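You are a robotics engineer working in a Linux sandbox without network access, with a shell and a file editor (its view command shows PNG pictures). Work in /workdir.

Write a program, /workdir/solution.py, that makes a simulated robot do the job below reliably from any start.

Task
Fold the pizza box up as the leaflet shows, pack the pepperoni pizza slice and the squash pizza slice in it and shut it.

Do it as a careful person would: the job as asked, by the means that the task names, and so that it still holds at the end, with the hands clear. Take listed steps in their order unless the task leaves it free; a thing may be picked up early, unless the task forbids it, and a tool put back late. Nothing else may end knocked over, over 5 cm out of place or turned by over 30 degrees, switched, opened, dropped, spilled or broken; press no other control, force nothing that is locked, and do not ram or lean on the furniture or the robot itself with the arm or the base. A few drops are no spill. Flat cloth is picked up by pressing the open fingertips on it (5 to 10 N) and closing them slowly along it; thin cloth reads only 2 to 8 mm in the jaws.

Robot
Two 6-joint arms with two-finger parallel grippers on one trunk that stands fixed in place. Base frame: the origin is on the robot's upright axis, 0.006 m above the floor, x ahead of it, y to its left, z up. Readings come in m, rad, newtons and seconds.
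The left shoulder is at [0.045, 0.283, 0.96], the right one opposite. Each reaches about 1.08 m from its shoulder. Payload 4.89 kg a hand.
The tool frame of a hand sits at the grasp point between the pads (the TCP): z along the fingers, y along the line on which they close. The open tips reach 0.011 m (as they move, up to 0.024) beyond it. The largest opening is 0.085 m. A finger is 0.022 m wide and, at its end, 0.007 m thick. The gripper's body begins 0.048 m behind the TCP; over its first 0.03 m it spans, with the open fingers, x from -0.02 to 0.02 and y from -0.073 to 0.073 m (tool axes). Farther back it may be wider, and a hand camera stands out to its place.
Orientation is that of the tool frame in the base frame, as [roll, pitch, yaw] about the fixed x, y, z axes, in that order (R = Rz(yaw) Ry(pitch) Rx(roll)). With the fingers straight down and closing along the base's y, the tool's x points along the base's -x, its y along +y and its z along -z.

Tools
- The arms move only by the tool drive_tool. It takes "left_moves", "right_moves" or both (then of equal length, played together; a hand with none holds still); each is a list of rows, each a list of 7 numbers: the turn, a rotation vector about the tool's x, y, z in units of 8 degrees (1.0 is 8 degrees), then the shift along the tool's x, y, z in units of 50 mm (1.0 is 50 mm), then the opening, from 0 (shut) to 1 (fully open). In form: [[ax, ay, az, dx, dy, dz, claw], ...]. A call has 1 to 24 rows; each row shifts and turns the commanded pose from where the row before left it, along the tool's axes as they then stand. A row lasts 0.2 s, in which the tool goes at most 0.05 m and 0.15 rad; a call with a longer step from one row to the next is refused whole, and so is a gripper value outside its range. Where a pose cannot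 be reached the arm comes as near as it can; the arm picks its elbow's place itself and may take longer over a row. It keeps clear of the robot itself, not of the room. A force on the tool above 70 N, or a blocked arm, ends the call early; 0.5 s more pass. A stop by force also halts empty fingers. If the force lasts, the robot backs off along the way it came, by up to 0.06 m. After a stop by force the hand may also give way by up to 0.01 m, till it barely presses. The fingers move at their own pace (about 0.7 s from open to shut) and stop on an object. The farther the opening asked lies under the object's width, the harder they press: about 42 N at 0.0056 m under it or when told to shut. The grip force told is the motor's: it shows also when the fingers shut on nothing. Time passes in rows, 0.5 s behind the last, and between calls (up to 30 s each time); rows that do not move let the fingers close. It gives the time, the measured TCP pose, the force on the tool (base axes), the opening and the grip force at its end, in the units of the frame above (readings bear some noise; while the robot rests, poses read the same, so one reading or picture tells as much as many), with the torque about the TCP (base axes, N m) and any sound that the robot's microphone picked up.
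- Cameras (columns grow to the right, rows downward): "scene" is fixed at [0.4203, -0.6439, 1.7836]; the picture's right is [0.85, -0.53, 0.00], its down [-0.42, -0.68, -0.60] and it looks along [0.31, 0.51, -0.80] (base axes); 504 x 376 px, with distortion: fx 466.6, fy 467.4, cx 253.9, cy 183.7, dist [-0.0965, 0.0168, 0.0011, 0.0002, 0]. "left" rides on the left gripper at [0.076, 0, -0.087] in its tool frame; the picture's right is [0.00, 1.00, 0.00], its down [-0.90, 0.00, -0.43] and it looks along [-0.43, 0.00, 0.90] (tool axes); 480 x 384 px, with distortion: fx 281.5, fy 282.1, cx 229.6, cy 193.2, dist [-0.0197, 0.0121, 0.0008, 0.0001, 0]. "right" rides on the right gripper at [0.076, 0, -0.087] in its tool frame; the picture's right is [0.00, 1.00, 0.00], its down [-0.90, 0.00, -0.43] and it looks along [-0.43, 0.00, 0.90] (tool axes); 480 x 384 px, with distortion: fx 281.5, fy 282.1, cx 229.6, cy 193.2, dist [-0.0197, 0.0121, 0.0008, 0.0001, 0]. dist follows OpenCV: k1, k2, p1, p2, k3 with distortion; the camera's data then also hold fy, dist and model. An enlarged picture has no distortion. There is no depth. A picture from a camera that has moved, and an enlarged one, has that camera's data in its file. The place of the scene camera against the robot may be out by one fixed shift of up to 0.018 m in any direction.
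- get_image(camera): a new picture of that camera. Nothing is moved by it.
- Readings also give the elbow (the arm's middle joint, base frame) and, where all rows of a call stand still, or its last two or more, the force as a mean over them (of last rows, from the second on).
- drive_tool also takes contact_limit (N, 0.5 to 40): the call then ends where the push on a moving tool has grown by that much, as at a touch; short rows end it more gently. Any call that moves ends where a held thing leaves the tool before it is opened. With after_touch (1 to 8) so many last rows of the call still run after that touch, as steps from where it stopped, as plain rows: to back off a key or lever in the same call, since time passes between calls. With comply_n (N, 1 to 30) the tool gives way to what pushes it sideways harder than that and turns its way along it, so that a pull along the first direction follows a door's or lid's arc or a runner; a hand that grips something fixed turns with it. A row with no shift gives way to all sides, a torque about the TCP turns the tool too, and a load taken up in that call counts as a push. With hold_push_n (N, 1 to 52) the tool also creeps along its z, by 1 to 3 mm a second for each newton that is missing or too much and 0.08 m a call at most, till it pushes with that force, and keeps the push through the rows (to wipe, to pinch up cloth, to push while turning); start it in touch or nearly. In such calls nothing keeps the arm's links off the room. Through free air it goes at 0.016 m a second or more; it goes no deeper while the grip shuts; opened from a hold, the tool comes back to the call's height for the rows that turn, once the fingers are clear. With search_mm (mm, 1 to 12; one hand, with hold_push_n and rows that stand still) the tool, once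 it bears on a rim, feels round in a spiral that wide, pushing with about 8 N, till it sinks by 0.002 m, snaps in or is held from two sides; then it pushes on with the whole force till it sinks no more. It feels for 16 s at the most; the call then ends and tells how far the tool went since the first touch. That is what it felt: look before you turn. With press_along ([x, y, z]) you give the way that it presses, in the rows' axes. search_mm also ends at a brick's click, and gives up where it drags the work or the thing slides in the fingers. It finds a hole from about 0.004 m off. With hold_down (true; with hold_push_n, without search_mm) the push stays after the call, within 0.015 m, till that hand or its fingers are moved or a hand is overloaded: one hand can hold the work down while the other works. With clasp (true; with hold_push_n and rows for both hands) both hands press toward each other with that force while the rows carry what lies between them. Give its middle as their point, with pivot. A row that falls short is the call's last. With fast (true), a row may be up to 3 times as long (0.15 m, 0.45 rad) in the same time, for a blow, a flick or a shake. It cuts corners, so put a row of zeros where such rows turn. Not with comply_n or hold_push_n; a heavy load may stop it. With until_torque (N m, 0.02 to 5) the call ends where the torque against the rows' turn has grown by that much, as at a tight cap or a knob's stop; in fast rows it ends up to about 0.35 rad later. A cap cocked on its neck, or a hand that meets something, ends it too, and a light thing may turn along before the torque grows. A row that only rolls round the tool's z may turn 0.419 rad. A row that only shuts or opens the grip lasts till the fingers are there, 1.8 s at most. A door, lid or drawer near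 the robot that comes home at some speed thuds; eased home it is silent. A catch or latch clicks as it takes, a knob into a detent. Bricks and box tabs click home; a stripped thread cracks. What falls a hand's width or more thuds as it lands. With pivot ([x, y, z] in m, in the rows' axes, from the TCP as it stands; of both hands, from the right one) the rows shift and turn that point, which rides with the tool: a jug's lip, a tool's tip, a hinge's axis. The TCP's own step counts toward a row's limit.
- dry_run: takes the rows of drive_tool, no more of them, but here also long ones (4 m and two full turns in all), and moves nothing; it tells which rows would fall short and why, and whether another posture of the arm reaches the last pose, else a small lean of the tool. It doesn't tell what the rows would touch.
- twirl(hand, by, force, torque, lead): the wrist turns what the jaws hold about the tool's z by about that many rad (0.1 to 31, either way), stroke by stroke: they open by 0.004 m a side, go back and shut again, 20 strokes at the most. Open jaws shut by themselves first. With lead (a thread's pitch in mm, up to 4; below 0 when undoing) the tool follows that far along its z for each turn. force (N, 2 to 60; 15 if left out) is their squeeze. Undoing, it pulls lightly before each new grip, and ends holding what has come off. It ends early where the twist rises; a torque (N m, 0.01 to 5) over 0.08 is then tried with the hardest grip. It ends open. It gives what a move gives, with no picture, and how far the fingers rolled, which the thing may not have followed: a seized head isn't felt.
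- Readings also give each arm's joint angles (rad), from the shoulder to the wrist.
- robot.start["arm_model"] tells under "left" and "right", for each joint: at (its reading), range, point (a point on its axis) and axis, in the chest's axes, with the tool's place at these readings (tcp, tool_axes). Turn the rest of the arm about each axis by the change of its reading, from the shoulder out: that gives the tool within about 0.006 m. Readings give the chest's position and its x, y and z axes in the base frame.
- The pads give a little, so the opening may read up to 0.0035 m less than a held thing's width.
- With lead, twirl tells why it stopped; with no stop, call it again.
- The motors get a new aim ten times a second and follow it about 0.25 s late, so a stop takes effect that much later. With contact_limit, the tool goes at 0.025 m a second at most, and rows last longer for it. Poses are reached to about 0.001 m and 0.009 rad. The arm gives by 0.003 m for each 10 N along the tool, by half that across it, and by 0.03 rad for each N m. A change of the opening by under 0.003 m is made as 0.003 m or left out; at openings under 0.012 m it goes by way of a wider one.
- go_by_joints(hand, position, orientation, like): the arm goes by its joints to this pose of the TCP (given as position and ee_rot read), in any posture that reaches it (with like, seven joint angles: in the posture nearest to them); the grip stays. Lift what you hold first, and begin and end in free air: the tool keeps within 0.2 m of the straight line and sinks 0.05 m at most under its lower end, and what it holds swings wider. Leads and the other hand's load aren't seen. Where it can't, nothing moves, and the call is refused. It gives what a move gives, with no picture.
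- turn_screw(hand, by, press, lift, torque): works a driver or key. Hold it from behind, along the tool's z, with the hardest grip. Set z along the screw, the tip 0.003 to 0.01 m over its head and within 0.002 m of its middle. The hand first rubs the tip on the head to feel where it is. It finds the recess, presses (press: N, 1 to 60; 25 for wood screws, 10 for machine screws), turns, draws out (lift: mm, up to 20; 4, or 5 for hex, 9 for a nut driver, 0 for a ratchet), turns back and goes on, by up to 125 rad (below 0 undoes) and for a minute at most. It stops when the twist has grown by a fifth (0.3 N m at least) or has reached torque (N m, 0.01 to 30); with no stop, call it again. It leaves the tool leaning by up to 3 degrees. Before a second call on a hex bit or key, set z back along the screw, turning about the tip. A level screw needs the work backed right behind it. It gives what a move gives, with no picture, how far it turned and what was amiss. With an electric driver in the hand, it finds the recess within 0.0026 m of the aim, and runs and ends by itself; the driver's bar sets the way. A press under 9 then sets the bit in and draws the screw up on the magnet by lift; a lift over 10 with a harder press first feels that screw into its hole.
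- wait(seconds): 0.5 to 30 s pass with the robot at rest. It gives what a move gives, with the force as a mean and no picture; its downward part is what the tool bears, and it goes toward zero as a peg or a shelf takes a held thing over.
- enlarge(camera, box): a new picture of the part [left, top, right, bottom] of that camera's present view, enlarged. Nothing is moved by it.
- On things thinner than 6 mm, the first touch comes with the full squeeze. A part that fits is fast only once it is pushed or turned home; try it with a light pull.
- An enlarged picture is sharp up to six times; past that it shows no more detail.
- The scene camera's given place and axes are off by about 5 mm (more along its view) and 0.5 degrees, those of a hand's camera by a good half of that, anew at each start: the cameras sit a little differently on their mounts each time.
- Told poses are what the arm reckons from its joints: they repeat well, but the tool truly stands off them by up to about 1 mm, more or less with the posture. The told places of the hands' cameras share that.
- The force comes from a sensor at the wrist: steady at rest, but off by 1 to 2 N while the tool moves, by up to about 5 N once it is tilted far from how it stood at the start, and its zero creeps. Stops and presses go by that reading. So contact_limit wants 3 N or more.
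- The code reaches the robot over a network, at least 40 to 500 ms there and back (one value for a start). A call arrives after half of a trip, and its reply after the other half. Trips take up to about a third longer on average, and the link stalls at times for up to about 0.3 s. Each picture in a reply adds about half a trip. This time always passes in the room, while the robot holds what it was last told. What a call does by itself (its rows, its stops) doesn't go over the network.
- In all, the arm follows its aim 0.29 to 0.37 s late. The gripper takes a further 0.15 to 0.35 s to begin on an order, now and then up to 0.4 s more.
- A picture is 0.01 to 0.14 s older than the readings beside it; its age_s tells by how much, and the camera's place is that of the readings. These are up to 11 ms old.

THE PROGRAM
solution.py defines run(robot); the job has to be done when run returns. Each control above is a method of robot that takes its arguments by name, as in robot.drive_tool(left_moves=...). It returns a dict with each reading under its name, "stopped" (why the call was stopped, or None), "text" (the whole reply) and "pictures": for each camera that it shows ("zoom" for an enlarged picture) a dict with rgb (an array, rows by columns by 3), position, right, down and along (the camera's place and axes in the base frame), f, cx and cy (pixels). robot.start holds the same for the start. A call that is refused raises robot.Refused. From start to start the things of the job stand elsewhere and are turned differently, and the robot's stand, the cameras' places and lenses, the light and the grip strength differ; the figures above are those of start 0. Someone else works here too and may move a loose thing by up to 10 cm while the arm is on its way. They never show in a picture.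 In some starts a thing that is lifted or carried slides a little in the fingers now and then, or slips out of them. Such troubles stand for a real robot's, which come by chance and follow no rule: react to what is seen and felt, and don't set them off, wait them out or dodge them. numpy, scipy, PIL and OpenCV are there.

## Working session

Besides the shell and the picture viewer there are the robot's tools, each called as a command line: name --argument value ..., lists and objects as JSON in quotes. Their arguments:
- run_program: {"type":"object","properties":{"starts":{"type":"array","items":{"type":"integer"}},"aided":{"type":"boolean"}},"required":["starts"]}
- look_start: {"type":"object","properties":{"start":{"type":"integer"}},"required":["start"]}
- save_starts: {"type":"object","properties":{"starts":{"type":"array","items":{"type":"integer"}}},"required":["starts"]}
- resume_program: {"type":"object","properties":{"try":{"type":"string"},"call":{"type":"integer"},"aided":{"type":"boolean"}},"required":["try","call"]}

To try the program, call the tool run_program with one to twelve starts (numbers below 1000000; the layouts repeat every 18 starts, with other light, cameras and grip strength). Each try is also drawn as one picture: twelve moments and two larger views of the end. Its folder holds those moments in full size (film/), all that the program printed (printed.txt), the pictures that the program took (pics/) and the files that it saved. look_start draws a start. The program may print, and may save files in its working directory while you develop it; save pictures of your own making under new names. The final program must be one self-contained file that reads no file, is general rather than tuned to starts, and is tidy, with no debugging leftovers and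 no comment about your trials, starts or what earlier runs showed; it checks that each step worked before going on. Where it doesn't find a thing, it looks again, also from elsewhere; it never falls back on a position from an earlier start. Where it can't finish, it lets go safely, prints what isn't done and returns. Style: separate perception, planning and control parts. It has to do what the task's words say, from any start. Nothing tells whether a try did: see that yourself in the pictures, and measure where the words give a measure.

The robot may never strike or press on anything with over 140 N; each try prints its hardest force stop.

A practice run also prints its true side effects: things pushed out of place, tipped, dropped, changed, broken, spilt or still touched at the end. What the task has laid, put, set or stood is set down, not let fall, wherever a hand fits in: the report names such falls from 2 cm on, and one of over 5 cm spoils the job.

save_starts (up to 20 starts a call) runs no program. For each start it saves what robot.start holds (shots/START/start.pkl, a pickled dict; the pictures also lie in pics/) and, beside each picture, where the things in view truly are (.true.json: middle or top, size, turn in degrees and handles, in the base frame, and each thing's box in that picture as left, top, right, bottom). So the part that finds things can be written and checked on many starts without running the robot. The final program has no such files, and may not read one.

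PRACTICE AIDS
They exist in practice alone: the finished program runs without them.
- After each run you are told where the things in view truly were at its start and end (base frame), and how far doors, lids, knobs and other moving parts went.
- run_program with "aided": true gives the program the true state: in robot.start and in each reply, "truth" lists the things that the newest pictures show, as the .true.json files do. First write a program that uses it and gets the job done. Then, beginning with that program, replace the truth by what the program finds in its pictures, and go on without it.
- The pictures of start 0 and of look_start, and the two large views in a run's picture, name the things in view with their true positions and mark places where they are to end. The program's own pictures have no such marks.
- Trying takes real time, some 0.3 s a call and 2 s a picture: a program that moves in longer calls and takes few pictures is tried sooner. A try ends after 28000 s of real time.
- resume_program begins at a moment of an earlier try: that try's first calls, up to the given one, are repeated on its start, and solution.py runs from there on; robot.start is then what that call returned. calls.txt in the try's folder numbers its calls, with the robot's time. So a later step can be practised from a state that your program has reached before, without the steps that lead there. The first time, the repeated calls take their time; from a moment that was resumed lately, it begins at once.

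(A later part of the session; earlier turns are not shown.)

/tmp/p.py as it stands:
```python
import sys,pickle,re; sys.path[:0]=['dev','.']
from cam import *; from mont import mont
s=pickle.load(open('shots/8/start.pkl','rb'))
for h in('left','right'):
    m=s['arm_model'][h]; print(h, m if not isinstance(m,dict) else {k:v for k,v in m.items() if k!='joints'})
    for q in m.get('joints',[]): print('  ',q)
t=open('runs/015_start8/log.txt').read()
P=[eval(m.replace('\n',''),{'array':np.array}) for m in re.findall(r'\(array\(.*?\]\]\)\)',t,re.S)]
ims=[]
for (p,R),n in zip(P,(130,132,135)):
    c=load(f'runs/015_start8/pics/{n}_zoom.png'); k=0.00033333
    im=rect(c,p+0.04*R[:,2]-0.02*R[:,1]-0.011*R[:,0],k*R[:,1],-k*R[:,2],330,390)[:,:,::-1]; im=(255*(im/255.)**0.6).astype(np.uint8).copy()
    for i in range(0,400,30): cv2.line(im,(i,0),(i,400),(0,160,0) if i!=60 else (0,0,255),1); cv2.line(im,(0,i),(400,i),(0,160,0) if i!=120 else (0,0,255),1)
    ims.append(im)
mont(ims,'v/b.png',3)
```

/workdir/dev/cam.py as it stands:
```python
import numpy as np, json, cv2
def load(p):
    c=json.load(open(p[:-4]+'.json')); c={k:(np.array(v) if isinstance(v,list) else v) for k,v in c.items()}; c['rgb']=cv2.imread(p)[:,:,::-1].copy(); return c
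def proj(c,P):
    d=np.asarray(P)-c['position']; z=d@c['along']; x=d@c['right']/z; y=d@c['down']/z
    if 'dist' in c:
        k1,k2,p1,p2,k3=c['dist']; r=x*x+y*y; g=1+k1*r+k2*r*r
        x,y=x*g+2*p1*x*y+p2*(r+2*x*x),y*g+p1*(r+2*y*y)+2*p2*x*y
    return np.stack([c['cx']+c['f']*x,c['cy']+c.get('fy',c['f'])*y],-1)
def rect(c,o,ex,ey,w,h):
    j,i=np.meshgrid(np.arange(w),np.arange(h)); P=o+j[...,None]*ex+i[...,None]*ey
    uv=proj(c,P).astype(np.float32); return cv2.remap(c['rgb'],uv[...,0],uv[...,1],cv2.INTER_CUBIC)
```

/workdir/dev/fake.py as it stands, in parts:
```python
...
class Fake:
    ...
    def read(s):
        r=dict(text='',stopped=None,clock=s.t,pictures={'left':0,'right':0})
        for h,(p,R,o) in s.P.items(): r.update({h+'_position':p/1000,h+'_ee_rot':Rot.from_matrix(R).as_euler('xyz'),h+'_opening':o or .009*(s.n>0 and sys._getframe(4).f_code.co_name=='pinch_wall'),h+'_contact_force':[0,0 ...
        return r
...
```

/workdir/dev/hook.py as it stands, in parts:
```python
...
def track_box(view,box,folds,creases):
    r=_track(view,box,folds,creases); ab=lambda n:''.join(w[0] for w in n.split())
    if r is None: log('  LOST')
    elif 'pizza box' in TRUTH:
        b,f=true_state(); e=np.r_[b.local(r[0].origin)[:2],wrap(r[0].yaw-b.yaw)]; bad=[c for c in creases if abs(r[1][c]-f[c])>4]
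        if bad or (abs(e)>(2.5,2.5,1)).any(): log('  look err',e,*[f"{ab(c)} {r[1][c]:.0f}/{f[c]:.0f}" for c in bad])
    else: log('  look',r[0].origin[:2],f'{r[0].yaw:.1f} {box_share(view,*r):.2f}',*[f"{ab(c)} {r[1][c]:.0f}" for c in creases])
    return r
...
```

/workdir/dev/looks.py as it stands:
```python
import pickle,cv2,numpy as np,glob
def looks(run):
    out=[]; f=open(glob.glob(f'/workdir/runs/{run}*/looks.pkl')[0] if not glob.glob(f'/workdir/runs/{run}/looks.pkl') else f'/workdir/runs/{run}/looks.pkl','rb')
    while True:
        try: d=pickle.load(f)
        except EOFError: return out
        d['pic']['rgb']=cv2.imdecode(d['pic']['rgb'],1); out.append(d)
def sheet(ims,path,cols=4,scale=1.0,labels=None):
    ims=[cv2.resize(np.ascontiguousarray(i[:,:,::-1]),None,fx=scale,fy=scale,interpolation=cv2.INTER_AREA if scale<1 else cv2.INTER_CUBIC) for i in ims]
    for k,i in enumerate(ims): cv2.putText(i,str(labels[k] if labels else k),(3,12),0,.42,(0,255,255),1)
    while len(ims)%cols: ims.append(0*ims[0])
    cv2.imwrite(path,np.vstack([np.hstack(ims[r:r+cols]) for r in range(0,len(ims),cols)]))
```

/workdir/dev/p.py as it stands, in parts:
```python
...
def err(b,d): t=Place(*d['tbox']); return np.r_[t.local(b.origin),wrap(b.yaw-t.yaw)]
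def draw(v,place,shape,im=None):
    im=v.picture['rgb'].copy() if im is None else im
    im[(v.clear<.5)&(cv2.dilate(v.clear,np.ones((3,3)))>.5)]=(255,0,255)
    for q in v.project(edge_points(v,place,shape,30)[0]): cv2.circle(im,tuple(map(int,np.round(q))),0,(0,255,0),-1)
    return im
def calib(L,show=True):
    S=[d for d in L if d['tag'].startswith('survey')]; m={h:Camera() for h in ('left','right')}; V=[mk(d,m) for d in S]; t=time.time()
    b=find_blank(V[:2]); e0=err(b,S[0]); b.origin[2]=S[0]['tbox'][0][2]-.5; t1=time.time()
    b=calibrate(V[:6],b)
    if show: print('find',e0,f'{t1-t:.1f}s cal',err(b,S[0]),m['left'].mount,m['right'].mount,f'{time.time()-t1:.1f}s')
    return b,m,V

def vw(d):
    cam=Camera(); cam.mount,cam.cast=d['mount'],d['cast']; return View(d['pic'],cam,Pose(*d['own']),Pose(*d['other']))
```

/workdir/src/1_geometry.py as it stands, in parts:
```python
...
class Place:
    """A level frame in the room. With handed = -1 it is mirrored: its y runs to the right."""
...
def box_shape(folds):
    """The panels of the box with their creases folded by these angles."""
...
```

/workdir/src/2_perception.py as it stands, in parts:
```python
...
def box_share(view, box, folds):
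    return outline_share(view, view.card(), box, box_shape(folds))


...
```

run_program --starts '[37,42,52,53,38,39,40,41,43]' --aided true

```text
start 37: the program ran to its end; ended at 406 s after 165 calls; force stops 0; side effects: pizza box right dust is still touched; picture: runs/050_start37/film.png
truly, at the start (base frame, m): pizza box middle [0.854, -0.034, 0.751], turned 30.0 degrees; pepperoni pizza slice middle [0.896, -0.441, 0.769], turned -7.0 degrees; pizza box inside top [0.853, -0.033, 0.753], turned 30.0 degrees; squash pizza slice middle [0.915, -0.342, 0.769], turned -14.0 degrees; pizza box left lid wing middle [0.651, 0.114, 0.751], turned to 0.0 degrees (shut 90.0, open 0.0); pizza box left back ear middle [0.7, 0.01, 0.751], turned to 0.0 degrees (shut 90.0, open 0.0); pizza box lid middle [0.74, 0.161, 0.751], turned to -0.0 degrees (shut 90.0, open 0.0); pizza box lid flap middle [0.687, 0.253, 0.751], turned to 0.0 degrees (shut 90.0, open 0.0); pizza box back wall middle [0.796, 0.066, 0.751], turned to -0.0 degrees (shut 90.0, open 0.0); pizza box left side middle [0.758, -0.09, 0.751], turned to 0.0 degrees (shut 90.0, open 0.0); pizza box right lid wing middle [0.826, 0.215, 0.751], turned to 0.0 degrees (shut 90.0, open 0.0); pizza box right back ear middle [0.891, 0.121, 0.751], turned to 0.0 degrees (shut 90.0, open 0.0)
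truly, at the end (base frame, m): pizza box middle [0.741, 0.008, 0.795], turned -7.0 degrees; pepperoni pizza slice middle [0.896, -0.441, 0.769], turned -7.0 degrees; pizza box inside top [0.741, 0.01, 0.795], turned -7.0 degrees; squash pizza slice middle [0.915, -0.342, 0.769], turned -14.0 degrees; pizza box right lid wing middle [0.868, 0.212, 0.751], turned to -0.0 degrees (shut 90.0, open 0.0); pizza box lid middle [0.768, 0.221, 0.751], turned to -0.0 degrees (shut 90.0, open 0.0); pizza box left lid wing middle [0.668, 0.237, 0.753], turned to 6.2 degrees (shut 90.0, open 0.0); pizza box lid flap middle [0.781, 0.327, 0.751], turned to 0.3 degrees (shut 90.0, open 0.0); pizza box right back ear middle [0.81, 0.086, 0.775], turned to 96.5 degrees (shut 90.0, open 0.0); pizza box back wall middle [0.754, 0.112, 0.751], turned to 28.4 degrees (shut 90.0, open 0.0); pizza box left back ear middle [0.693, 0.098, 0.776], turned to 101.6 degrees (shut 90.0, open 0.0); pizza box left side middle [0.657, 0.03, 0.816], turned to 91.5 degrees (shut 90.0, open 0.0); pizza box right side middle [0.828, 0.009, 0.816], turned to 91.5 degrees (shut 90.0, open 0.0); pizza box wall top middle [0.734, -0.047, 0.879], turned to 91.1 degrees (shut 90.0, open 0.0); pizza box inner wall middle [0.733, -0.055, 0.856], turned to 88.0 degrees (shut 90.0, open 0.0); pizza box front wall middle [0.733, -0.061, 0.86], turned to 89.4 degrees (shut 90.0, open 0.0)
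truly, parts that move: pizza box left lid wing turns from 90 (shut) to 0 (open) degrees: 0 at the start, 0 to 17.3 on the way, 6.2 at the end; pizza box left back ear turns from 90 (shut) to 0 (open) degrees: 0 at the start, -70.2 to 172 on the way, 101.6 at the end; pizza box lid turns from 90 (shut) to 0 (open) degrees: -0 at the start, -9.2 to -0 on the way, -0 at the end; pizza box lid flap turns from 90 (shut) to 0 (open) degrees: 0 at the start, 0 to 0.3 on the way, 0.3 at the end; pizza box back wall turns from 90 (shut) to 0 (open) degrees: -0 at the start, -0 to 85.9 on the way, 28.4 at the end; pizza box left side turns from 90 (shut) to 0 (open) degrees: 0 at the start, 0 to 158.3 on the way, 91.5 at the end; pizza box right lid wing turns from 90 (shut) to 0 (open) degrees: 0 at the start, 0 to 5.5 on the way, -0 at the end; pizza box right back ear turns from 90 (shut) to 0 (open) degrees: 0 at the start, -71.4 to 167.9 on the way, 96.5 at the end
Gave up because a pose is out of reach. Not done: fold up the far wing; fold up the near wing; fold up the lid's flap; pack the pepperoni slice; pack the squash slice; shut the lid; push the box back onto the table.

start 42: the program ran to its end; ended at 631 s after 271 calls; force stops 0; side effects: none; picture: runs/050_start42/film.png
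truly, at the start (base frame, m): pizza box middle [0.752, 0.1, 0.74], turned -1.0 degrees; pepperoni pizza slice middle [0.839, -0.316, 0.758], turned 46.0 degrees; pizza box inside top [0.752, 0.102, 0.742], turned -1.0 degrees; squash pizza slice middle [0.771, -0.242, 0.758], turned 39.0 degrees; pizza box lid middle [0.755, 0.327, 0.74], turned to 0.0 degrees (shut 90.0, open 0.0); pizza box back wall middle [0.753, 0.216, 0.74], turned to -0.0 degrees (shut 90.0, open 0.0); pizza box left lid wing middle [0.654, 0.331, 0.74], turned to 0.0 degrees (shut 90.0, open 0.0); pizza box left back ear middle [0.643, 0.217, 0.74], turned to 0.0 degrees (shut 90.0, open 0.0); pizza box right lid wing middle [0.855, 0.328, 0.74], turned to 0.0 degrees (shut 90.0, open 0.0); pizza box lid flap middle [0.756, 0.432, 0.74], turned to 0.0 degrees (shut 90.0, open 0.0); pizza box right back ear middle [0.864, 0.214, 0.74], turned to 0.0 degrees (shut 90.0, open 0.0); pizza box left side middle [0.641, 0.102, 0.74], turned to 0.0 degrees (shut 90.0, open 0.0); pizza box right side middle [0.862, 0.099, 0.74], turned to 0.0 degrees (shut 90.0, open 0.0); pizza box front wall middle [0.75, -0.015, 0.74], turned to -0.0 degrees (shut 90.0, open 0.0); pizza box left front ear middle [0.64, -0.016, 0.74], turned to -0.0 degrees (shut 90.0, open 0.0); serving board middle [0.805, -0.279, 0.744], turned 42.0 degrees
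truly, at the end (base frame, m): pizza box middle [0.676, 0.084, 0.74], turned 1.0 degrees; pizza box inside top [0.676, 0.086, 0.742], turned 1.0 degrees; pizza box lid middle [0.676, 0.091, 0.788], turned to 92.6 degrees (shut 90.0, open 0.0); pizza box wall top middle [0.677, -0.005, 0.788], turned to 91.2 degrees (shut 90.0, open 0.0); pizza box left lid wing middle [0.595, 0.087, 0.769], turned to 93.1 degrees (shut 90.0, open 0.0); pizza box lid flap middle [0.677, 0.004, 0.768], turned to 87.0 degrees (shut 90.0, open 0.0); pizza box right lid wing middle [0.756, 0.089, 0.769], turned to 95.7 degrees (shut 90.0, open 0.0); pizza box left side middle [0.59, 0.083, 0.764], turned to 91.6 degrees (shut 90.0, open 0.0); pizza box inner wall middle [0.677, -0.001, 0.764], turned to 87.9 degrees (shut 90.0, open 0.0); pizza box front wall middle [0.677, -0.008, 0.764], turned to 89.4 degrees (shut 90.0, open 0.0); pizza box right side middle [0.762, 0.085, 0.764], turned to 91.5 degrees (shut 90.0, open 0.0); pizza box back wall middle [0.675, 0.177, 0.764], turned to 87.4 degrees (shut 90.0, open 0.0); pizza box left back ear middle [0.616, 0.171, 0.763], turned to 90.7 degrees (shut 90.0, open 0.0)
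truly, parts that move: pizza box lid turns from 90 (shut) to 0 (open) degrees: 0 at the start, -7.9 to 92.9 on the way, 92.6 at the end; pizza box back wall turns from 90 (shut) to 0 (open) degrees: -0 at the start, -0 to 90.6 on the way, 87.4 at the end; pizza box left lid wing turns from 90 (shut) to 0 (open) degrees: 0 at the start, 0 to 159.6 on the way, 93.1 at the end; pizza box left back ear turns from 90 (shut) to 0 (open) degrees: 0 at the start, -72.1 to 159.9 on the way, 90.7 at the end; pizza box right lid wing turns from 90 (shut) to 0 (open) degrees: 0 at the start, 0 to 163.4 on the way, 95.7 at the end; pizza box lid flap turns from 90 (shut) to 0 (open) degrees: 0 at the start, 0 to 133.1 on the way, 87 at the end; pizza box right back ear turns from 90 (shut) to 0 (open) degrees: 0 at the start, -72.3 to 162.8 on the way, 90.6 at the end; pizza box left side turns from 90 (shut) to 0 (open) degrees: 0 at the start, 0 to 158.8 on the way, 91.6 at the end
The box is folded, packed and shut.

start 52: the program ran to its end; ended at 701 s after 279 calls; force stops 0; side effects: none; picture: runs/050_start52/film.png
truly, at the start (base frame, m): pizza box middle [0.799, 0.129, 0.742], turned -12.0 degrees; pepperoni pizza slice middle [0.949, -0.234, 0.76], turned -47.0 degrees; pizza box inside top [0.799, 0.13, 0.743], turned -12.0 degrees; squash pizza slice middle [1.027, -0.172, 0.76], turned -54.0 degrees; pizza box left back ear middle [0.714, 0.264, 0.742], turned to 0.0 degrees (shut 90.0, open 0.0); pizza box left side middle [0.691, 0.151, 0.742], turned to 0.0 degrees (shut 90.0, open 0.0); pizza box left lid wing middle [0.747, 0.374, 0.742], turned to 0.0 degrees (shut 90.0, open 0.0); pizza box back wall middle [0.823,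 0.242, 0.742], turned to -0.0 degrees (shut 90.0, open 0.0); pizza box left front ear middle [0.667, 0.036, 0.742], turned to -0.0 degrees (shut 90.0, open 0.0); pizza box inner wall middle [0.764, -0.038, 0.742], turned to 0.0 degrees (shut 90.0, open 0.0); pizza box lid middle [0.845, 0.35, 0.742], turned to 0.0 degrees (shut 90.0, open 0.0); pizza box wall top middle [0.77, -0.012, 0.742], turned to -0.0 degrees (shut 90.0, open 0.0); pizza box front wall middle [0.776, 0.015, 0.742], turned to -0.0 degrees (shut 90.0, open 0.0); pizza box right back ear middle [0.931, 0.219, 0.742], turned to 0.0 degrees (shut 90.0, open 0.0); pizza box right side middle [0.907, 0.106, 0.742], turned to 0.0 degrees (shut 90.0, open 0.0); pizza box lid flap middle [0.867, 0.454, 0.742], turned to 0.0 degrees (shut 90.0, open 0.0)
truly, at the end (base frame, m): pizza box middle [0.767, 0.117, 0.742], turned 2.0 degrees; pizza box lid middle [0.767, 0.124, 0.79], turned to 92.7 degrees (shut 90.0, open 0.0); pizza box wall top middle [0.771, 0.029, 0.79], turned to 93.8 degrees (shut 90.0, open 0.0); pizza box left lid wing middle [0.687, 0.118, 0.771], turned to 95.0 degrees (shut 90.0, open 0.0); pizza box left side middle [0.682, 0.114, 0.766], turned to 91.5 degrees (shut 90.0, open 0.0); pizza box lid flap middle [0.77, 0.037, 0.77], turned to 86.9 degrees (shut 90.0, open 0.0); pizza box inner wall middle [0.77, 0.032, 0.766], turned to 85.3 degrees (shut 90.0, open 0.0); pizza box front wall middle [0.771, 0.025, 0.766], turned to 89.4 degrees (shut 90.0, open 0.0); pizza box left back ear middle [0.706, 0.203, 0.765], turned to 89.5 degrees (shut 90.0, open 0.0); pizza box right lid wing middle [0.848, 0.124, 0.771], turned to 93.7 degrees (shut 90.0, open 0.0); pizza box back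 wall middle [0.764, 0.21, 0.766], turned to 87.4 degrees (shut 90.0, open 0.0); pizza box right side middle [0.853, 0.12, 0.766], turned to 91.5 degrees (shut 90.0, open 0.0)
truly, parts that move: pizza box left back ear turns from 90 (shut) to 0 (open) degrees: 0 at the start, -68.4 to 158.2 on the way, 89.5 at the end; pizza box left side turns from 90 (shut) to 0 (open) degrees: 0 at the start, 0 to 157.7 on the way, 91.5 at the end; pizza box left lid wing turns from 90 (shut) to 0 (open) degrees: 0 at the start, 0 to 161.3 on the way, 95 at the end; pizza box back wall turns from 90 (shut) to 0 (open) degrees: -0 at the start, -0 to 90.6 on the way, 87.4 at the end; pizza box left front ear turns from 90 (shut) to 0 (open) degrees: -0 at the start, -68.4 to 149.5 on the way, 89.6 at the end; pizza box inner wall turns from 90 (shut) to 0 (open) degrees: 0 at the start, -4.8 to 108.4 on the way, 85.3 at the end; pizza box lid turns from 90 (shut) to 0 (open) degrees: 0 at the start, -8.4 to 92.9 on the way, 92.7 at the end; pizza box wall top turns from 90 (shut) to 0 (open) degrees: -0 at the start, -6.3 to 97.8 on the way, 93.8 at the end
The box is folded, packed and shut.

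start 53: the program ran to its end; ended at 726 s after 273 calls; force stops 0; side effects: none; picture: runs/050_start53/film.png
truly, at the start (base frame, m): pizza box middle [0.77, 0.101, 0.74], turned -152.0 degrees; pepperoni pizza slice middle [0.788, -0.427, 0.759], turned 52.0 degrees; pizza box inside top [0.77, 0.1, 0.742], turned -152.0 degrees; squash pizza slice middle [0.713, -0.361, 0.759], turned 45.0 degrees; pizza box right front ear middle [0.617, 0.153, 0.74], turned to -0.0 degrees (shut 90.0, open 0.0); pizza box front wall middle [0.715, 0.204, 0.74], turned to -0.0 degrees (shut 90.0, open 0.0); pizza box wall top middle [0.703, 0.228, 0.74], turned to -0.0 degrees (shut 90.0, open 0.0); pizza box right side middle [0.672, 0.05, 0.74], turned to 0.0 degrees (shut 90.0, open 0.0); pizza box inner wall middle [0.69, 0.252, 0.74], turned to 0.0 degrees (shut 90.0, open 0.0); serving board middle [0.75, -0.394, 0.744], turned 48.0 degrees; pizza box left front ear middle [0.812, 0.257, 0.74], turned to -0.0 degrees (shut 90.0, open 0.0); pizza box right back ear middle [0.726, -0.052, 0.74], turned to 0.0 degrees (shut 90.0, open 0.0); pizza box left side middle [0.867, 0.153, 0.74], turned to 0.0 degrees (shut 90.0, open 0.0); pizza box back wall middle [0.824, -0.001, 0.74], turned to -0.0 degrees (shut 90.0, open 0.0); pizza box right lid wing middle [0.788, -0.148, 0.74], turned to 0.0 degrees (shut 90.0, open 0.0); pizza box left back ear middle [0.921, 0.051, 0.74], turned to 0.0 degrees (shut 90.0, open 0.0)
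truly, at the end (base frame, m): pizza box middle [0.672, 0.105, 0.74], turned -177.0 degrees; pizza box inside top [0.673, 0.104, 0.742], turned -177.0 degrees; pizza box lid middle [0.673, 0.098, 0.789], turned to 92.3 degrees (shut 90.0, open 0.0); pizza box wall top middle [0.667, 0.194, 0.788], turned to 91.7 degrees (shut 90.0, open 0.0); pizza box right lid wing middle [0.592, 0.097, 0.77], turned to 93.6 degrees (shut 90.0, open 0.0); pizza box lid flap middle [0.668, 0.185, 0.769], turned to 87.2 degrees (shut 90.0, open 0.0); pizza box left lid wing middle [0.753, 0.106, 0.77], turned to 95.6 degrees (shut 90.0, open 0.0); pizza box right side middle [0.587, 0.1, 0.764], turned to 91.6 degrees (shut 90.0, open 0.0); pizza box inner wall middle [0.668, 0.19, 0.764], turned to 87.5 degrees (shut 90.0, open 0.0); pizza box front wall middle [0.667, 0.197, 0.764], turned to 89.4 degrees (shut 90.0, open 0.0); pizza box left side middle [0.758, 0.11, 0.764], turned to 91.5 degrees (shut 90.0, open 0.0); pizza box back wall middle [0.678, 0.013, 0.764], turned to 87.4 degrees (shut 90.0, open 0.0); serving board middle [0.751, -0.394, 0.744], turned 48.0 degrees
truly, parts that move: pizza box right front ear turns from 90 (shut) to 0 (open) degrees: -0 at the start, -68.4 to 146.5 on the way, 89.6 at the end; pizza box front wall turns from 90 (shut) to 0 (open) degrees: -0 at the start, -0 to 90.6 on the way, 89.4 at the end; pizza box wall top turns from 90 (shut) to 0 (open) degrees: -0 at the start, -4 to 97.8 on the way, 91.7 at the end; pizza box right side turns from 90 (shut) to 0 (open) degrees: 0 at the start, 0 to 157.7 on the way, 91.6 at the end; pizza box inner wall turns from 90 (shut) to 0 (open) degrees: 0 at the start, -3.3 to 108 on the way, 87.5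 at the end; pizza box left front ear turns from 90 (shut) to 0 (open) degrees: -0 at the start, -71.3 to 147.8 on the way, 89.6 at the end; pizza box right back ear turns from 90 (shut) to 0 (open) degrees: 0 at the start, -68.3 to 159.2 on the way, 90.8 at the end; pizza box left side turns from 90 (shut) to 0 (open) degrees: 0 at the start, 0 to 158.6 on the way, 91.5 at the end
The box is folded, packed and shut.

start 38: the program ran to its end; ended at 614 s after 274 calls; force stops 0; side effects: none; picture: runs/050_start38/film.png
truly, at the start (base frame, m): pizza box middle [0.754, -0.165, 0.735], turned 10.0 degrees; pepperoni pizza slice middle [0.842, -0.444, 0.753], turned 175.0 degrees; pizza box inside top [0.753, -0.163, 0.737], turned 10.0 degrees; squash pizza slice middle [0.826, -0.542, 0.753], turned 168.0 degrees; pizza box left lid wing middle [0.616, 0.045, 0.735], turned to 0.0 degrees (shut 90.0, open 0.0); pizza box lid middle [0.716, 0.059, 0.735], turned to 0.0 degrees (shut 90.0, open 0.0); pizza box lid flap middle [0.698, 0.163, 0.735], turned to 0.0 degrees (shut 90.0, open 0.0); pizza box left back ear middle [0.625, -0.069, 0.735], turned to 0.0 degrees (shut 90.0, open 0.0); pizza box back wall middle [0.734, -0.05, 0.735], turned to -0.0 degrees (shut 90.0, open 0.0); pizza box right lid wing middle [0.815, 0.078, 0.735], turned to 0.0 degrees (shut 90.0, open 0.0); pizza box right back ear middle [0.843, -0.033, 0.735], turned to 0.0 degrees (shut 90.0, open 0.0); pizza box left side middle [0.644, -0.183, 0.735], turned to 0.0 degrees (shut 90.0, open 0.0); pizza box right side middle [0.863, -0.146, 0.735], turned to 0.0 degrees (shut 90.0, open 0.0); serving board middle [0.834, -0.493, 0.739], turned 171.0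 degrees; pizza box left front ear middle [0.664, -0.299, 0.735], turned to -0.0 degrees (shut 90.0, open 0.0)
truly, at the end (base frame, m): pizza box middle [0.678, -0.109, 0.735], turned -9.0 degrees; pizza box inside top [0.679, -0.107, 0.737], turned -9.0 degrees; pizza box lid middle [0.679, -0.102, 0.783], turned to 92.8 degrees (shut 90.0, open 0.0); pizza box wall top middle [0.665, -0.196, 0.783], turned to 91.5 degrees (shut 90.0, open 0.0); pizza box left lid wing middle [0.6, -0.093, 0.764], turned to 95.7 degrees (shut 90.0, open 0.0); pizza box lid flap middle [0.666, -0.188, 0.763], turned to 86.9 degrees (shut 90.0, open 0.0); pizza box right lid wing middle [0.758, -0.117, 0.764], turned to 94.9 degrees (shut 90.0, open 0.0); pizza box left side middle [0.593, -0.096, 0.759], turned to 91.6 degrees (shut 90.0, open 0.0); pizza box inner wall middle [0.666, -0.192, 0.759], turned to 87.7 degrees (shut 90.0, open 0.0); pizza box front wall middle [0.664, -0.199, 0.759], turned to 89.4 degrees (shut 90.0, open 0.0); pizza box right side middle [0.763, -0.122, 0.759], turned to 91.4 degrees (shut 90.0, open 0.0); pizza box back wall middle [0.692, -0.017, 0.759], turned to 87.5 degrees (shut 90.0, open 0.0); pizza box left back ear middle [0.633, -0.013, 0.758], turned to 90.8 degrees (shut 90.0, open 0.0)
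truly, parts that move: pizza box left lid wing turns from 90 (shut) to 0 (open) degrees: 0 at the start, 0 to 163 on the way, 95.7 at the end; pizza box lid turns from 90 (shut) to 0 (open) degrees: 0 at the start, -8.6 to 92.9 on the way, 92.8 at the end; pizza box lid flap turns from 90 (shut) to 0 (open) degrees: 0 at the start, 0 to 133.1 on the way, 86.9 at the end; pizza box left back ear turns from 90 (shut) to 0 (open) degrees: 0 at the start, -71 to 160.5 on the way, 90.8 at the end; pizza box back wall turns from 90 (shut) to 0 (open) degrees: -0 at the start, -0 to 90.6 on the way, 87.5 at the end; pizza box right lid wing turns from 90 (shut) to 0 (open) degrees: 0 at the start, 0 to 162.1 on the way, 94.9 at the end; pizza box right back ear turns from 90 (shut) to 0 (open) degrees: 0 at the start, -71.7 to 163.7 on the way, 91 at the end; pizza box left side turns from 90 (shut) to 0 (open) degrees: 0 at the start, 0 to 158.5 on the way, 91.6 at the end
The box is folded, packed and shut.

start 39: the program ran to its end; ended at 668 s after 274 calls; force stops 0; side effects: none; picture: runs/050_start39/film.png
truly, at the start (base frame, m): pizza box middle [0.782, -0.147, 0.737], turned -16.0 degrees; pepperoni pizza slice middle [0.764, -0.524, 0.755], turned -103.0 degrees; pizza box inside top [0.782, -0.145, 0.738], turned -16.0 degrees; squash pizza slice middle [0.86, -0.552, 0.755], turned -110.0 degrees; pizza box left back ear middle [0.706, -0.006, 0.737], turned to 0.0 degrees (shut 90.0, open 0.0); pizza box left side middle [0.675, -0.117, 0.737], turned to 0.0 degrees (shut 90.0, open 0.0); pizza box left lid wing middle [0.747, 0.101, 0.737], turned to 0.0 degrees (shut 90.0, open 0.0); pizza box left front ear middle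 [0.644, -0.23, 0.737], turned to -0.0 degrees (shut 90.0, open 0.0); pizza box back wall middle [0.813, -0.035, 0.737], turned to -0.0 degrees (shut 90.0, open 0.0); pizza box inner wall middle [0.736, -0.311, 0.737], turned to 0.0 degrees (shut 90.0, open 0.0); pizza box lid middle [0.843, 0.071, 0.737], turned to 0.0 degrees (shut 90.0, open 0.0); pizza box front wall middle [0.751, -0.258, 0.737], turned to -0.0 degrees (shut 90.0, open 0.0); pizza box wall top middle [0.743, -0.285, 0.737], turned to -0.0 degrees (shut 90.0, open 0.0)
truly, at the end (base frame, m): pizza box middle [0.736, -0.07, 0.737], turned -14.0 degrees; pizza box inside top [0.736, -0.069, 0.738], turned -14.0 degrees; pizza box lid middle [0.737, -0.063, 0.785], turned to 92.3 degrees (shut 90.0, open 0.0); pizza box wall top middle [0.715, -0.156, 0.785], turned to 93.6 degrees (shut 90.0, open 0.0); pizza box left lid wing middle [0.659, -0.048, 0.767], turned to 95.6 degrees (shut 90.0, open 0.0); pizza box lid flap middle [0.717, -0.148, 0.766], turned to 87.3 degrees (shut 90.0, open 0.0); pizza box right lid wing middle [0.814, -0.085, 0.767], turned to 97.0 degrees (shut 90.0, open 0.0); pizza box left side middle [0.652, -0.05, 0.761], turned to 91.6 degrees (shut 90.0, open 0.0); pizza box inner wall middle [0.716, -0.153, 0.761], turned to 85.5 degrees (shut 90.0, open 0.0); pizza box front wall middle [0.714, -0.16, 0.761], turned to 89.4 degrees (shut 90.0, open 0.0); pizza box right side middle [0.819, -0.091, 0.761], turned to 91.4 degrees (shut 90.0, open 0.0); pizza box back wall middle [0.758, 0.02, 0.761], turned to 87.4 degrees (shut 90.0, open 0.0); pizza box left back ear middle [0.699, 0.029, 0.76], turned to 90.4 degrees (shut 90.0, open 0.0); pizza box leaflet middle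 [1.122, -0.067, 0.868], turned -98.0 degrees
truly, parts that move: pizza box left back ear turns from 90 (shut) to 0 (open) degrees: 0 at the start, -70.9 to 159 on the way, 90.4 at the end; pizza box left side turns from 90 (shut) to 0 (open) degrees: 0 at the start, 0 to 158.5 on the way, 91.6 at the end; pizza box left lid wing turns from 90 (shut) to 0 (open) degrees: 0 at the start, 0 to 162.2 on the way, 95.6 at the end; pizza box left front ear turns from 90 (shut) to 0 (open) degrees: -0 at the start, -71 to 147.7 on the way, 89.6 at the end; pizza box back wall turns from 90 (shut) to 0 (open) degrees: -0 at the start, -0 to 90.6 on the way, 87.4 at the end; pizza box inner wall turns from 90 (shut) to 0 (open) degrees: 0 at the start, -4.7 to 109.9 on the way, 85.5 at the end; pizza box lid turns from 90 (shut) to 0 (open) degrees: 0 at the start, -8 to 92.8 on the way, 92.3 at the end; pizza box front wall turns from 90 (shut) to 0 (open) degrees: -0 at the start, -0 to 90.6 on the way, 89.4 at the end
The box is folded, packed and shut.

start 40: the program ran to its end; ended at 659 s after 273 calls; force stops 0; side effects: none; picture: runs/050_start40/film.png
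truly, at the start (base frame, m): pizza box middle [0.779, -0.059, 0.741], turned -27.0 degrees; pepperoni pizza slice middle [0.869, -0.412, 0.759], turned -108.0 degrees; pizza box inside top [0.78, -0.057, 0.743], turned -27.0 degrees; squash pizza slice middle [0.962, -0.449, 0.759], turned -115.0 degrees; pizza box left side middle [0.681, -0.008, 0.741], turned to 0.0 degrees (shut 90.0, open 0.0); pizza box left back ear middle [0.734, 0.094, 0.741], turned to 0.0 degrees (shut 90.0, open 0.0); pizza box left front ear middle [0.627, -0.113, 0.741], turned to -0.0 degrees (shut 90.0, open 0.0); pizza box left lid wing middle [0.795, 0.191, 0.741], turned to 0.0 degrees (shut 90.0, open 0.0); pizza box back wall middle [0.832, 0.044, 0.741], turned to -0.0 degrees (shut 90.0, open 0.0); pizza box front wall middle [0.727, -0.162, 0.741], turned to -0.0 degrees (shut 90.0, open 0.0); pizza box wall top middle [0.714, -0.186, 0.741], turned to -0.0 degrees (shut 90.0, open 0.0); pizza box inner wall middle [0.702, -0.21, 0.741], turned to 0.0 degrees (shut 90.0, open 0.0)
truly, at the end (base frame, m): pizza box middle [0.737, -0.069, 0.741], turned -10.0 degrees; pizza box inside top [0.737, -0.067, 0.743], turned -10.0 degrees; pizza box lid middle [0.738, -0.062, 0.789], turned to 92.3 degrees (shut 90.0, open 0.0); pizza box wall top middle [0.722, -0.156, 0.789], turned to 92.9 degrees (shut 90.0, open 0.0); pizza box left lid wing middle [0.659, -0.052, 0.771], turned to 96.6 degrees (shut 90.0, open 0.0); pizza box lid flap middle [0.723, -0.148, 0.77], turned to 87.3 degrees (shut 90.0, open 0.0); pizza box right lid wing middle [0.817, -0.079, 0.771], turned to 94.0 degrees (shut 90.0, open 0.0); pizza box left side middle [0.652, -0.054, 0.765], turned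 to 91.6 degrees (shut 90.0, open 0.0); pizza box inner wall middle [0.722, -0.152, 0.765], turned to 86.2 degrees (shut 90.0, open 0.0); pizza box front wall middle [0.721, -0.159, 0.765], turned to 89.4 degrees (shut 90.0, open 0.0); pizza box right side middle [0.821, -0.084, 0.765], turned to 91.3 degrees (shut 90.0, open 0.0); pizza box back wall middle [0.753, 0.022, 0.765], turned to 87.4 degrees (shut 90.0, open 0.0); pizza box left back ear middle [0.694, 0.028, 0.764], turned to 90.7 degrees (shut 90.0, open 0.0)
truly, parts that move: pizza box left side turns from 90 (shut) to 0 (open) degrees: 0 at the start, 0 to 158.6 on the way, 91.6 at the end; pizza box left back ear turns from 90 (shut) to 0 (open) degrees: 0 at the start, -71.2 to 161.1 on the way, 90.7 at the end; pizza box left front ear turns from 90 (shut) to 0 (open) degrees: -0 at the start, -71.3 to 147.8 on the way, 89.6 at the end; pizza box left lid wing turns from 90 (shut) to 0 (open) degrees: 0 at the start, 0 to 164.1 on the way, 96.6 at the end; pizza box back wall turns from 90 (shut) to 0 (open) degrees: -0 at the start, -0 to 90.7 on the way, 87.4 at the end; pizza box front wall turns from 90 (shut) to 0 (open) degrees: -0 at the start, -0 to 90.6 on the way, 89.4 at the end; pizza box wall top turns from 90 (shut) to 0 (open) degrees: -0 at the start, -4.4 to 97.6 on the way, 92.9 at the end; pizza box inner wall turns from 90 (shut) to 0 (open) degrees: 0 at the start, -3.4 to 108.8 on the way, 86.2 at the end
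The box is folded, packed and shut.

start 41: the program ran to its end; ended at 710 s after 272 calls; force stops 0; side effects: none; picture: runs/050_start41/film.png
truly, at the start (base frame, m): pizza box middle [0.759, -0.118, 0.732], turned 3.0 degrees; pepperoni pizza slice middle [0.913, -0.395, 0.75], turned -154.0 degrees; pizza box inside top [0.759, -0.116, 0.733], turned 3.0 degrees; squash pizza slice middle [0.95, -0.488, 0.75], turned -161.0 degrees; pizza box left lid wing middle [0.646, 0.106, 0.732], turned to 0.0 degrees (shut 90.0, open 0.0); pizza box left back ear middle [0.643, -0.009, 0.732], turned to 0.0 degrees (shut 90.0, open 0.0); pizza box lid middle [0.747, 0.108, 0.732], turned to 0.0 degrees (shut 90.0, open 0.0); pizza box back wall middle [0.753, -0.002, 0.732], turned to -0.0 degrees (shut 90.0, open 0.0); pizza box lid flap middle [0.741, 0.214, 0.732], turned to 0.0 degrees (shut 90.0, open 0.0); pizza box left side middle [0.649, -0.124, 0.732], turned to 0.0 degrees (shut 90.0, open 0.0); pizza box right lid wing middle [0.847, 0.117, 0.732], turned to 0.0 degrees (shut 90.0, open 0.0); pizza box right back ear middle [0.863, 0.003, 0.732], turned to 0.0 degrees (shut 90.0, open 0.0); pizza box left front ear middle [0.655, -0.241, 0.732], turned to -0.0 degrees (shut 90.0, open 0.0); pizza box right side middle [0.87, -0.112, 0.732], turned to 0.0 degrees (shut 90.0, open 0.0); pizza box inner wall middle [0.768, -0.288, 0.732], turned to 0.0 degrees (shut 90.0, open 0.0); pizza box front wall middle [0.765, -0.233, 0.732], turned to -0.0 degrees (shut 90.0, open 0.0)
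truly, at the end (base frame, m): pizza box middle [0.732, -0.066, 0.732], turned -8.0 degrees; pizza box inside top [0.732, -0.065, 0.733], turned -8.0 degrees; pizza box lid middle [0.733, -0.059, 0.78], turned to 92.3 degrees (shut 90.0, open 0.0); pizza box wall top middle [0.72, -0.154, 0.779], turned to 92.4 degrees (shut 90.0, open 0.0); pizza box left lid wing middle [0.653, -0.052, 0.761], turned to 93.0 degrees (shut 90.0, open 0.0); pizza box lid flap middle [0.721, -0.146, 0.761], turned to 87.3 degrees (shut 90.0, open 0.0); pizza box right lid wing middle [0.812, -0.074, 0.761], turned to 95.8 degrees (shut 90.0, open 0.0); pizza box left side middle [0.647, -0.055, 0.756], turned to 91.6 degrees (shut 90.0, open 0.0); pizza box inner wall middle [0.721, -0.15, 0.756], turned to 86.7 degrees (shut 90.0, open 0.0); pizza box right side middle [0.817, -0.078, 0.756], turned to 91.5 degrees (shut 90.0, open 0.0); pizza box front wall middle [0.72, -0.157, 0.756], turned to 89.4 degrees (shut 90.0, open 0.0); pizza box back wall middle [0.745, 0.025, 0.756], turned to 87.4 degrees (shut 90.0, open 0.0); pizza box left back ear middle [0.686, 0.029, 0.755], turned to 90.6 degrees (shut 90.0, open 0.0)
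truly, parts that move: pizza box left lid wing turns from 90 (shut) to 0 (open) degrees: 0 at the start, 0 to 158.4 on the way, 93 at the end; pizza box left back ear turns from 90 (shut) to 0 (open) degrees: 0 at the start, -70 to 160.1 on the way, 90.6 at the end; pizza box lid turns from 90 (shut) to 0 (open) degrees: 0 at the start, -8.2 to 93 on the way, 92.3 at the end; pizza box back wall turns from 90 (shut) to 0 (open) degrees: -0 at the start, -0 to 90.6 on the way, 87.4 at the end; pizza box lid flap turns from 90 (shut) to 0 (open) degrees: 0 at the start, 0 to 134 on the way, 87.3 at the end; pizza box left side turns from 90 (shut) to 0 (open) degrees: 0 at the start, 0 to 158.2 on the way, 91.6 at the end; pizza box right lid wing turns from 90 (shut) to 0 (open) degrees: 0 at the start, 0 to 162.4 on the way, 95.8 at the end; pizza box right back ear turns from 90 (shut) to 0 (open) degrees: 0 at the start, -72.5 to 160 on the way, 90.5 at the end
The box is folded, packed and shut.

start 43: the program ran to its end; ended at 692 s after 272 calls; force stops 0; side effects: none; picture: runs/050_start43/film.png
truly, at the start (base frame, m): pizza box middle [0.744, -0.084, 0.734], turned 6.0 degrees; pepperoni pizza slice middle [0.945, -0.298, 0.752], turned 172.0 degrees; pizza box inside top [0.744, -0.082, 0.735], turned 6.0 degrees; squash pizza slice middle [0.925, -0.396, 0.752], turned 165.0 degrees; pizza box left lid wing middle [0.619, 0.134, 0.734], turned to 0.0 degrees (shut 90.0, open 0.0); pizza box left back ear middle [0.622, 0.019, 0.734], turned to 0.0 degrees (shut 90.0, open 0.0); pizza box lid middle [0.72, 0.141, 0.734], turned to 0.0 degrees (shut 90.0, open 0.0); pizza box lid flap middle [0.709, 0.247, 0.734],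 turned to 0.0 degrees (shut 90.0, open 0.0); pizza box back wall middle [0.732, 0.031, 0.734], turned to -0.0 degrees (shut 90.0, open 0.0); pizza box left side middle [0.634, -0.096, 0.734], turned to 0.0 degrees (shut 90.0, open 0.0); pizza box right lid wing middle [0.82, 0.155, 0.734], turned to 0.0 degrees (shut 90.0, open 0.0); pizza box inner wall middle [0.762, -0.253, 0.734], turned to 0.0 degrees (shut 90.0, open 0.0); pizza box right back ear middle [0.841, 0.043, 0.734], turned to 0.0 degrees (shut 90.0, open 0.0); pizza box left front ear middle [0.646, -0.212, 0.734], turned to -0.0 degrees (shut 90.0, open 0.0); pizza box wall top middle [0.759, -0.226, 0.734], turned to -0.0 degrees (shut 90.0, open 0.0); pizza box front wall middle [0.756, -0.199, 0.734], turned to -0.0 degrees (shut 90.0, open 0.0)
truly, at the end (base frame, m): pizza box middle [0.702, -0.089, 0.734], turned -5.0 degrees; pizza box inside top [0.702, -0.087, 0.735], turned -5.0 degrees; pizza box lid middle [0.703, -0.082, 0.782], turned to 92.5 degrees (shut 90.0, open 0.0); pizza box wall top middle [0.694, -0.177, 0.782], turned to 90.7 degrees (shut 90.0, open 0.0); pizza box left lid wing middle [0.623, -0.078, 0.763], turned to 95.3 degrees (shut 90.0, open 0.0); pizza box lid flap middle [0.695, -0.169, 0.762], turned to 87.1 degrees (shut 90.0, open 0.0); pizza box right lid wing middle [0.783, -0.092, 0.763], turned to 94.1 degrees (shut 90.0, open 0.0); pizza box left side middle [0.617, -0.081, 0.758], turned to 91.6 degrees (shut 90.0, open 0.0); pizza box inner wall middle [0.695, -0.173, 0.758], turned to 88.4 degrees (shut 90.0, open 0.0); pizza box front wall middle [0.694, -0.18, 0.758], turned to 89.4 degrees (shut 90.0, open 0.0); pizza box right side middle [0.788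, -0.096, 0.758], turned to 91.5 degrees (shut 90.0, open 0.0); pizza box back wall middle [0.711, 0.004, 0.758], turned to 87.4 degrees (shut 90.0, open 0.0); pizza box left back ear middle [0.652, 0.004, 0.757], turned to 90.8 degrees (shut 90.0, open 0.0); pizza box leaflet middle [1.081, 0.003, 0.865], turned -94.0 degrees; serving board middle [0.935, -0.347, 0.737], turned 168.0 degrees
truly, parts that move: pizza box left lid wing turns from 90 (shut) to 0 (open) degrees: 0 at the start, 0 to 161.5 on the way, 95.3 at the end; pizza box left back ear turns from 90 (shut) to 0 (open) degrees: 0 at the start, -68.8 to 159.6 on the way, 90.8 at the end; pizza box lid turns from 90 (shut) to 0 (open) degrees: 0 at the start, -8.2 to 93 on the way, 92.5 at the end; pizza box lid flap turns from 90 (shut) to 0 (open) degrees: 0 at the start, 0 to 134.5 on the way, 87.1 at the end; pizza box back wall turns from 90 (shut) to 0 (open) degrees: -0 at the start, -0 to 90.7 on the way, 87.4 at the end; pizza box left side turns from 90 (shut) to 0 (open) degrees: 0 at the start, 0 to 157.8 on the way, 91.6 at the end; pizza box right lid wing turns from 90 (shut) to 0 (open) degrees: 0 at the start, 0 to 159.7 on the way, 94.1 at the end; pizza box inner wall turns from 90 (shut) to 0 (open) degrees: 0 at the start, 0 to 109.1 on the way, 88.4 at the end
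The box is folded, packed and shut.
```

```bash
cd /workdir && python3 dev/sum.py 050
```

```text
050_start37 3:RS93,LS93,mv6,0,-2 4:RB97,LB102,mv4,-1,-5 5:RF84,LF84 (click, click) 6:WT91 7:BW34,LD-1,LW6 
   [8] TROUBLE a pose is out of reach 
   [8] TROUBLE a pose is out of reach 
   [8] TROUBLE a pose is out of reach 
   [8] TROUBLE a pose is out of reach 
   [8] TROUBLE a pose is out of reach 
   [8] TROUBLE a pose is out of reach 
   [8] TROUBLE a pose is out of reach 
   [8] TROUBLE a pose is out of reach 
   [8] TROUBLE a pose is out of reach 
   [8] TROUBLE a pose is out of reach 8:mv0,12,0 err [3.7, 5.0, 0.7]
050_start38 3:RS94,LS93 4:RB95,LB93 5:RF85,LF85 (click, click) 6:WT92 7:BW34,LD-1,LW5 8:mv-10,5,-2 9:RW95,LW96 10:FL76,BW24 (12:left-tool) 13:BW87,LD92,FL87 err [0, 0, 0]
050_start39 3:RS94,LS94 4:RB94,LB92 5:RF84,LF85 (click, click) 6:WT94 7:BW33,LD-1,LW7 8:mv-8,4,-2 9:RW97,LW96 10:FL75,BW23 13:BW87,LD93,FL87 err [1.1, 2.5, 0.5]
050_start40 3:RS94,LS94,mv6,-1,-2 4:RB96,LB94 5:RF84,LF85 (click, click) 6:WT93 7:BW33,LD-1,LW5 8:mv-9,4,-2 9:RW94,LW97 10:FL77,BW24 (11:left-tool) 13:BW86,LD92,FL87 err [2.0, 3.8, 0.8]
050_start41 3:RS94,LS94 4:RB93,LB93 5:RF85,LF86 (click, click) 6:WT92 7:BW34,LD-1,LW6 9:RW96,LW93 10:FL77,BW24 13:BW86,LD92,FL87 err [1.1, 2.7, 0.2]
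050_start42 3:RS94,LS94 4:RB94,LB93 5:RF84,LF85 (click, click) 6:WT91 7:BW33,LD-1,LW5 8:mv-6,2,-1 9:RW96,LW93 10:FL76,BW24 (11:left-tool) 13:BW87,LD92,FL87 err [2.1, 2.9, 0.6]
050_start43 3:RS94,LS93,mv6,-1,-2 4:RB96,LB93 5:RF84,LF86 (click, click) 6:WT91 7:BW34,LD-1,LW4 8:mv-8,2,-2 9:RW94,LW96 10:FL78,BW26 (11:left-tool) (11:left-tool) 13:BW88,LD92,FL87 err [1.9, 2.6, 0.6]
050_start52 3:RS93,LS93 4:RB93,LB92 5:RF86,LF87 (click, click) 6:WT94 7:BW34,LD-1,LW4 9:RW94,LW95 10:FL75,BW26 13:BW87,LD93,FL87 err [0.9, 1.2, 0.2]
050_start53 3:RS93,LS94 4:RB93,LB94 5:RF85,LF86 (click, click) 6:WT92 7:BW34,LD-1,LW2 8:mv-6,-1,2 9:RW94,LW96 10:FL77,BW26 (12:left-tool) (12:left-tool) 13:BW87,LD92,FL87 err [1.0, 3.5, 0.2]
```

```bash
cd /workdir; awk '/== 4/,/== 5/' runs/050_start37/log.txt | cut -c1-200; awk '/== 7/,/== 99/' runs/050_start37/log.txt | cut -c1-260 | head -24; grep "piz\[" runs/050_start37/log.txt | head -12 | cut -c1-100; grep -c "out of reach" runs/05*/log.txt runs/04[234]*/log.txt | grep -v ":0"
```

```text
== 4 fold in the back ears call 71 t 152.3
  look err [ 0.9 -4.5  0.1]
74 fold_ears RS84 RB168 piz[734,-3,751,1,0]
76 fold_ears RB97
78 fold_ears LS85 LB165 piz[739,-3,751,-3,0]
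80 fold_ears LB96
  look err [-3.7 -4.7 -0.7] ns 91/85 fs 80/84 nbe 6/95 fbe 86/97
83 fold_ears LS74 L[2,-1,8] grip 61.2/2.6
84 fold_ears LS78 LB172 piz[741,-4,751,-6,0]
86 fold_ears LB102
  look err [-1.5 -3.8 -0.2] nbe 95/102 fbe 87/97
== 5 fold in the front ears call 88 t 204.9
== 7 raise the back wall and the lid call 132 t 319.9
135 hold R[2,-1,18]
137 swing_by_rim BW86 LD-9 LW17 piz[741,-4,751,-7,0] L[-5,6,-2]
139 raise_end_wall BW34 LD-1 LW6
  look err [ 0.7 -5.  -0. ]
== 8 fold up the far wing call 143 t 356.0
146 hold BW29 piz[741,7,793,-7,27]
147 hold piz[741,8,795,-7,28] L[-2,0,19]
148 swing_by_rim >>right hand out of reach, approached as far as the arm can: row 13 (row 13: the arm would meet the other arm; short by 0.01 m and 0.035 rad)
TROUBLE a pose is out of reach
149 withdraw >>right hand out of reach, approached as far as the arm can: row 1 (row 1: the arm would meet the other arm; short by 0.014 m and 0.0 rad)
TROUBLE a pose is out of reach
  look err [ 1.4 -4.5  0. ]
152 swing_by_rim >>right hand out of reach, approached as far as the arm can: row 13 (row 13: the arm would meet the other arm; short by 0.006 m and 0.035 rad)
TROUBLE a pose is out of reach
153 withdraw >>right hand out of reach, approached as far as the arm can: row 1 (row 1: the arm would meet the other arm; short by 0.014 m and 0.0 rad)
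TROUBLE a pose is out of reach
  look err [ 1.5 -3.4  0.2]
156 swing_by_rim >>right hand out of reach, approached as far as the arm can: row 13 (row 13: the arm would meet the other arm; short by 0.006 m and 0.035 rad)
TROUBLE a pose is out of reach
157 withdraw >>right hand out of reach, approached as far as the arm can: row 1 (row 1: the arm would meet the other arm; short by 0.014 m and 0.0 rad)
TROUBLE a pose is out of reach
  look err [ 1.2 -3.9  0.2]
160 swing_by_rim >>right hand out of reach, approached as far as the arm can: row 13 (row 13: the arm would meet the other arm; short by 0.007 m and 0.035 rad)
0 run piz[854,-34,751,30,0] pep[896,-441,769,-7,0] squ[915,-342,769,-14,0]
32 push piz[759,-10,751,6,0] R[4,1,5]
33 push piz[735,-3,751,0,0] R[4,1,5]
42 swing_by_rim LS6 RS41 BW13 RW4 piz[760,-3,815,0,45]
43 swing_by_rim RS52 piz[775,-5,831,2,58]
45 start_far_flap LS1 RS15 FW2 BW3 piz[737,-3,774,0,15]
47 hold RS21 BW-0 RW1 piz[734,-3,751,0,0]
53 fold_long_flap RS143 RF-15 RB-15 FW0 piz[731,-3,751,1,0] L[14,-2,7]
64 swing_by_rim LS143 LF-15 LB-15 piz[737,-3,751,-1,0] L[-15,2,10]
74 fold_ears RS84 RB168 piz[734,-3,751,1,0]
78 fold_ears LS85 LB165 piz[739,-3,751,-3,0]
84 fold_ears LS78 LB172 piz[741,-4,751,-6,0]
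runs/050_start37/log.txt:20
```

```bash
cd /workdir && cat > /tmp/a.py <<'E'
exec(open('/workdir/dev/p.py').read())
L=looks('050_start37'); b,m,V=calib(L); ims=[];lab=[]
for d in L:
    if d['tag'].endswith('look'):
        v=vw(d); r=track_box(v,Place(*d['box']),d['folds'],d['creases']); print(d['n'],d['hand'][0],d['tag'][:22],err(r[0],d),f'{box_share(v,*r):.2f}',end=' | ')
        if d['n'] in (27,50,82,88) or len(ims)<2: ims.append(draw(v,r[0],box_shape(r[1]))); lab.append(d['n'])
print(L[-1]['mount'],[d['mount'] for d in L if d['hand']=='left'][-1],L[-1]['box'][0][2],L[-1]['tbox'][0][2])
sheet(ims[:6],'/workdir/v/a.png',3,1,lab)
E
python3 /tmp/a.py
```

```text
find [ 0.4  0.6 -5.3  0.3] 1.1s cal [ 0.5  1.6 -0.5 -0. ] [ 3.8 -2.4  3.5  0.1  0.3  0.1] [-1.5  9.  -5.2 -0.3 -0.   0.1] 1.3s
22 r survey/look [ 1.4  0.9 -0.6  0.2] 0.98 | 28 r slide_to_edge/look [ 1.7  0.7 -0.6  0.2] 0.98 | 37 r slide_to_edge/look [ 0.6  0.4 -0.6  0.2] 0.98 | 51 l fold_side/fold_long_fl [ 0.5 -1.9 -0.6 -0.1] 0.94 | 61 l fold_side/fold_long_fl [ 0.9 -3.6 -0.6  0.2] 0.93 | 62 l fold_side/fold_long_fl [ 0.8 -3.6 -0.6  0.2] 0.93 | 71 l fold_side/fold_long_fl [ 0.9 -4.5 -0.6  0.2] 0.89 | 72 l fold_ears/look [ 0.9 -4.5 -0.6  0.1] 0.91 | 82 l fold_ears/look [-3.7 -4.7 -0.6 -0.7] 0.86 | 88 l fold_ears/look [-1.5 -3.8 -0.6 -0.2] 0.86 | 94 r fold_ears/look [-0.3 -0.5 -0.6  0.1] 0.80 | 104 r fold_ears/look [ 1.6 -0.2 -0.6  0.2] 0.89 | 105 r fold_front_wall/look [ 1.7 -0.3 -0.6 -0. ] 0.91 | 132 l fold_front_wall/look [ 0.7 -3.8 -0.6  0. ] 0.90 | 143 r raise_lid/look [ 0.7 -5.  -0.6 -0. ] 0.93 | 151 r look [ 1.4 -4.5 -0.6  0. ] 0.88 | 155 r look [ 1.5 -3.4 -0.6  0.2] 0.90 | 159 r look [ 1.2 -3.9 -0.6  0.2] 0.91 | 163 r look [ 1.2 -3.9 -0.6  0.2] 0.90 | [ 0.3  5.6 -4.  -0.   0.2  0. ] [ 4.5 -1.4  3.9 -0.1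  0.4  0.1] 750.6999999999999 751.3333333333333
```

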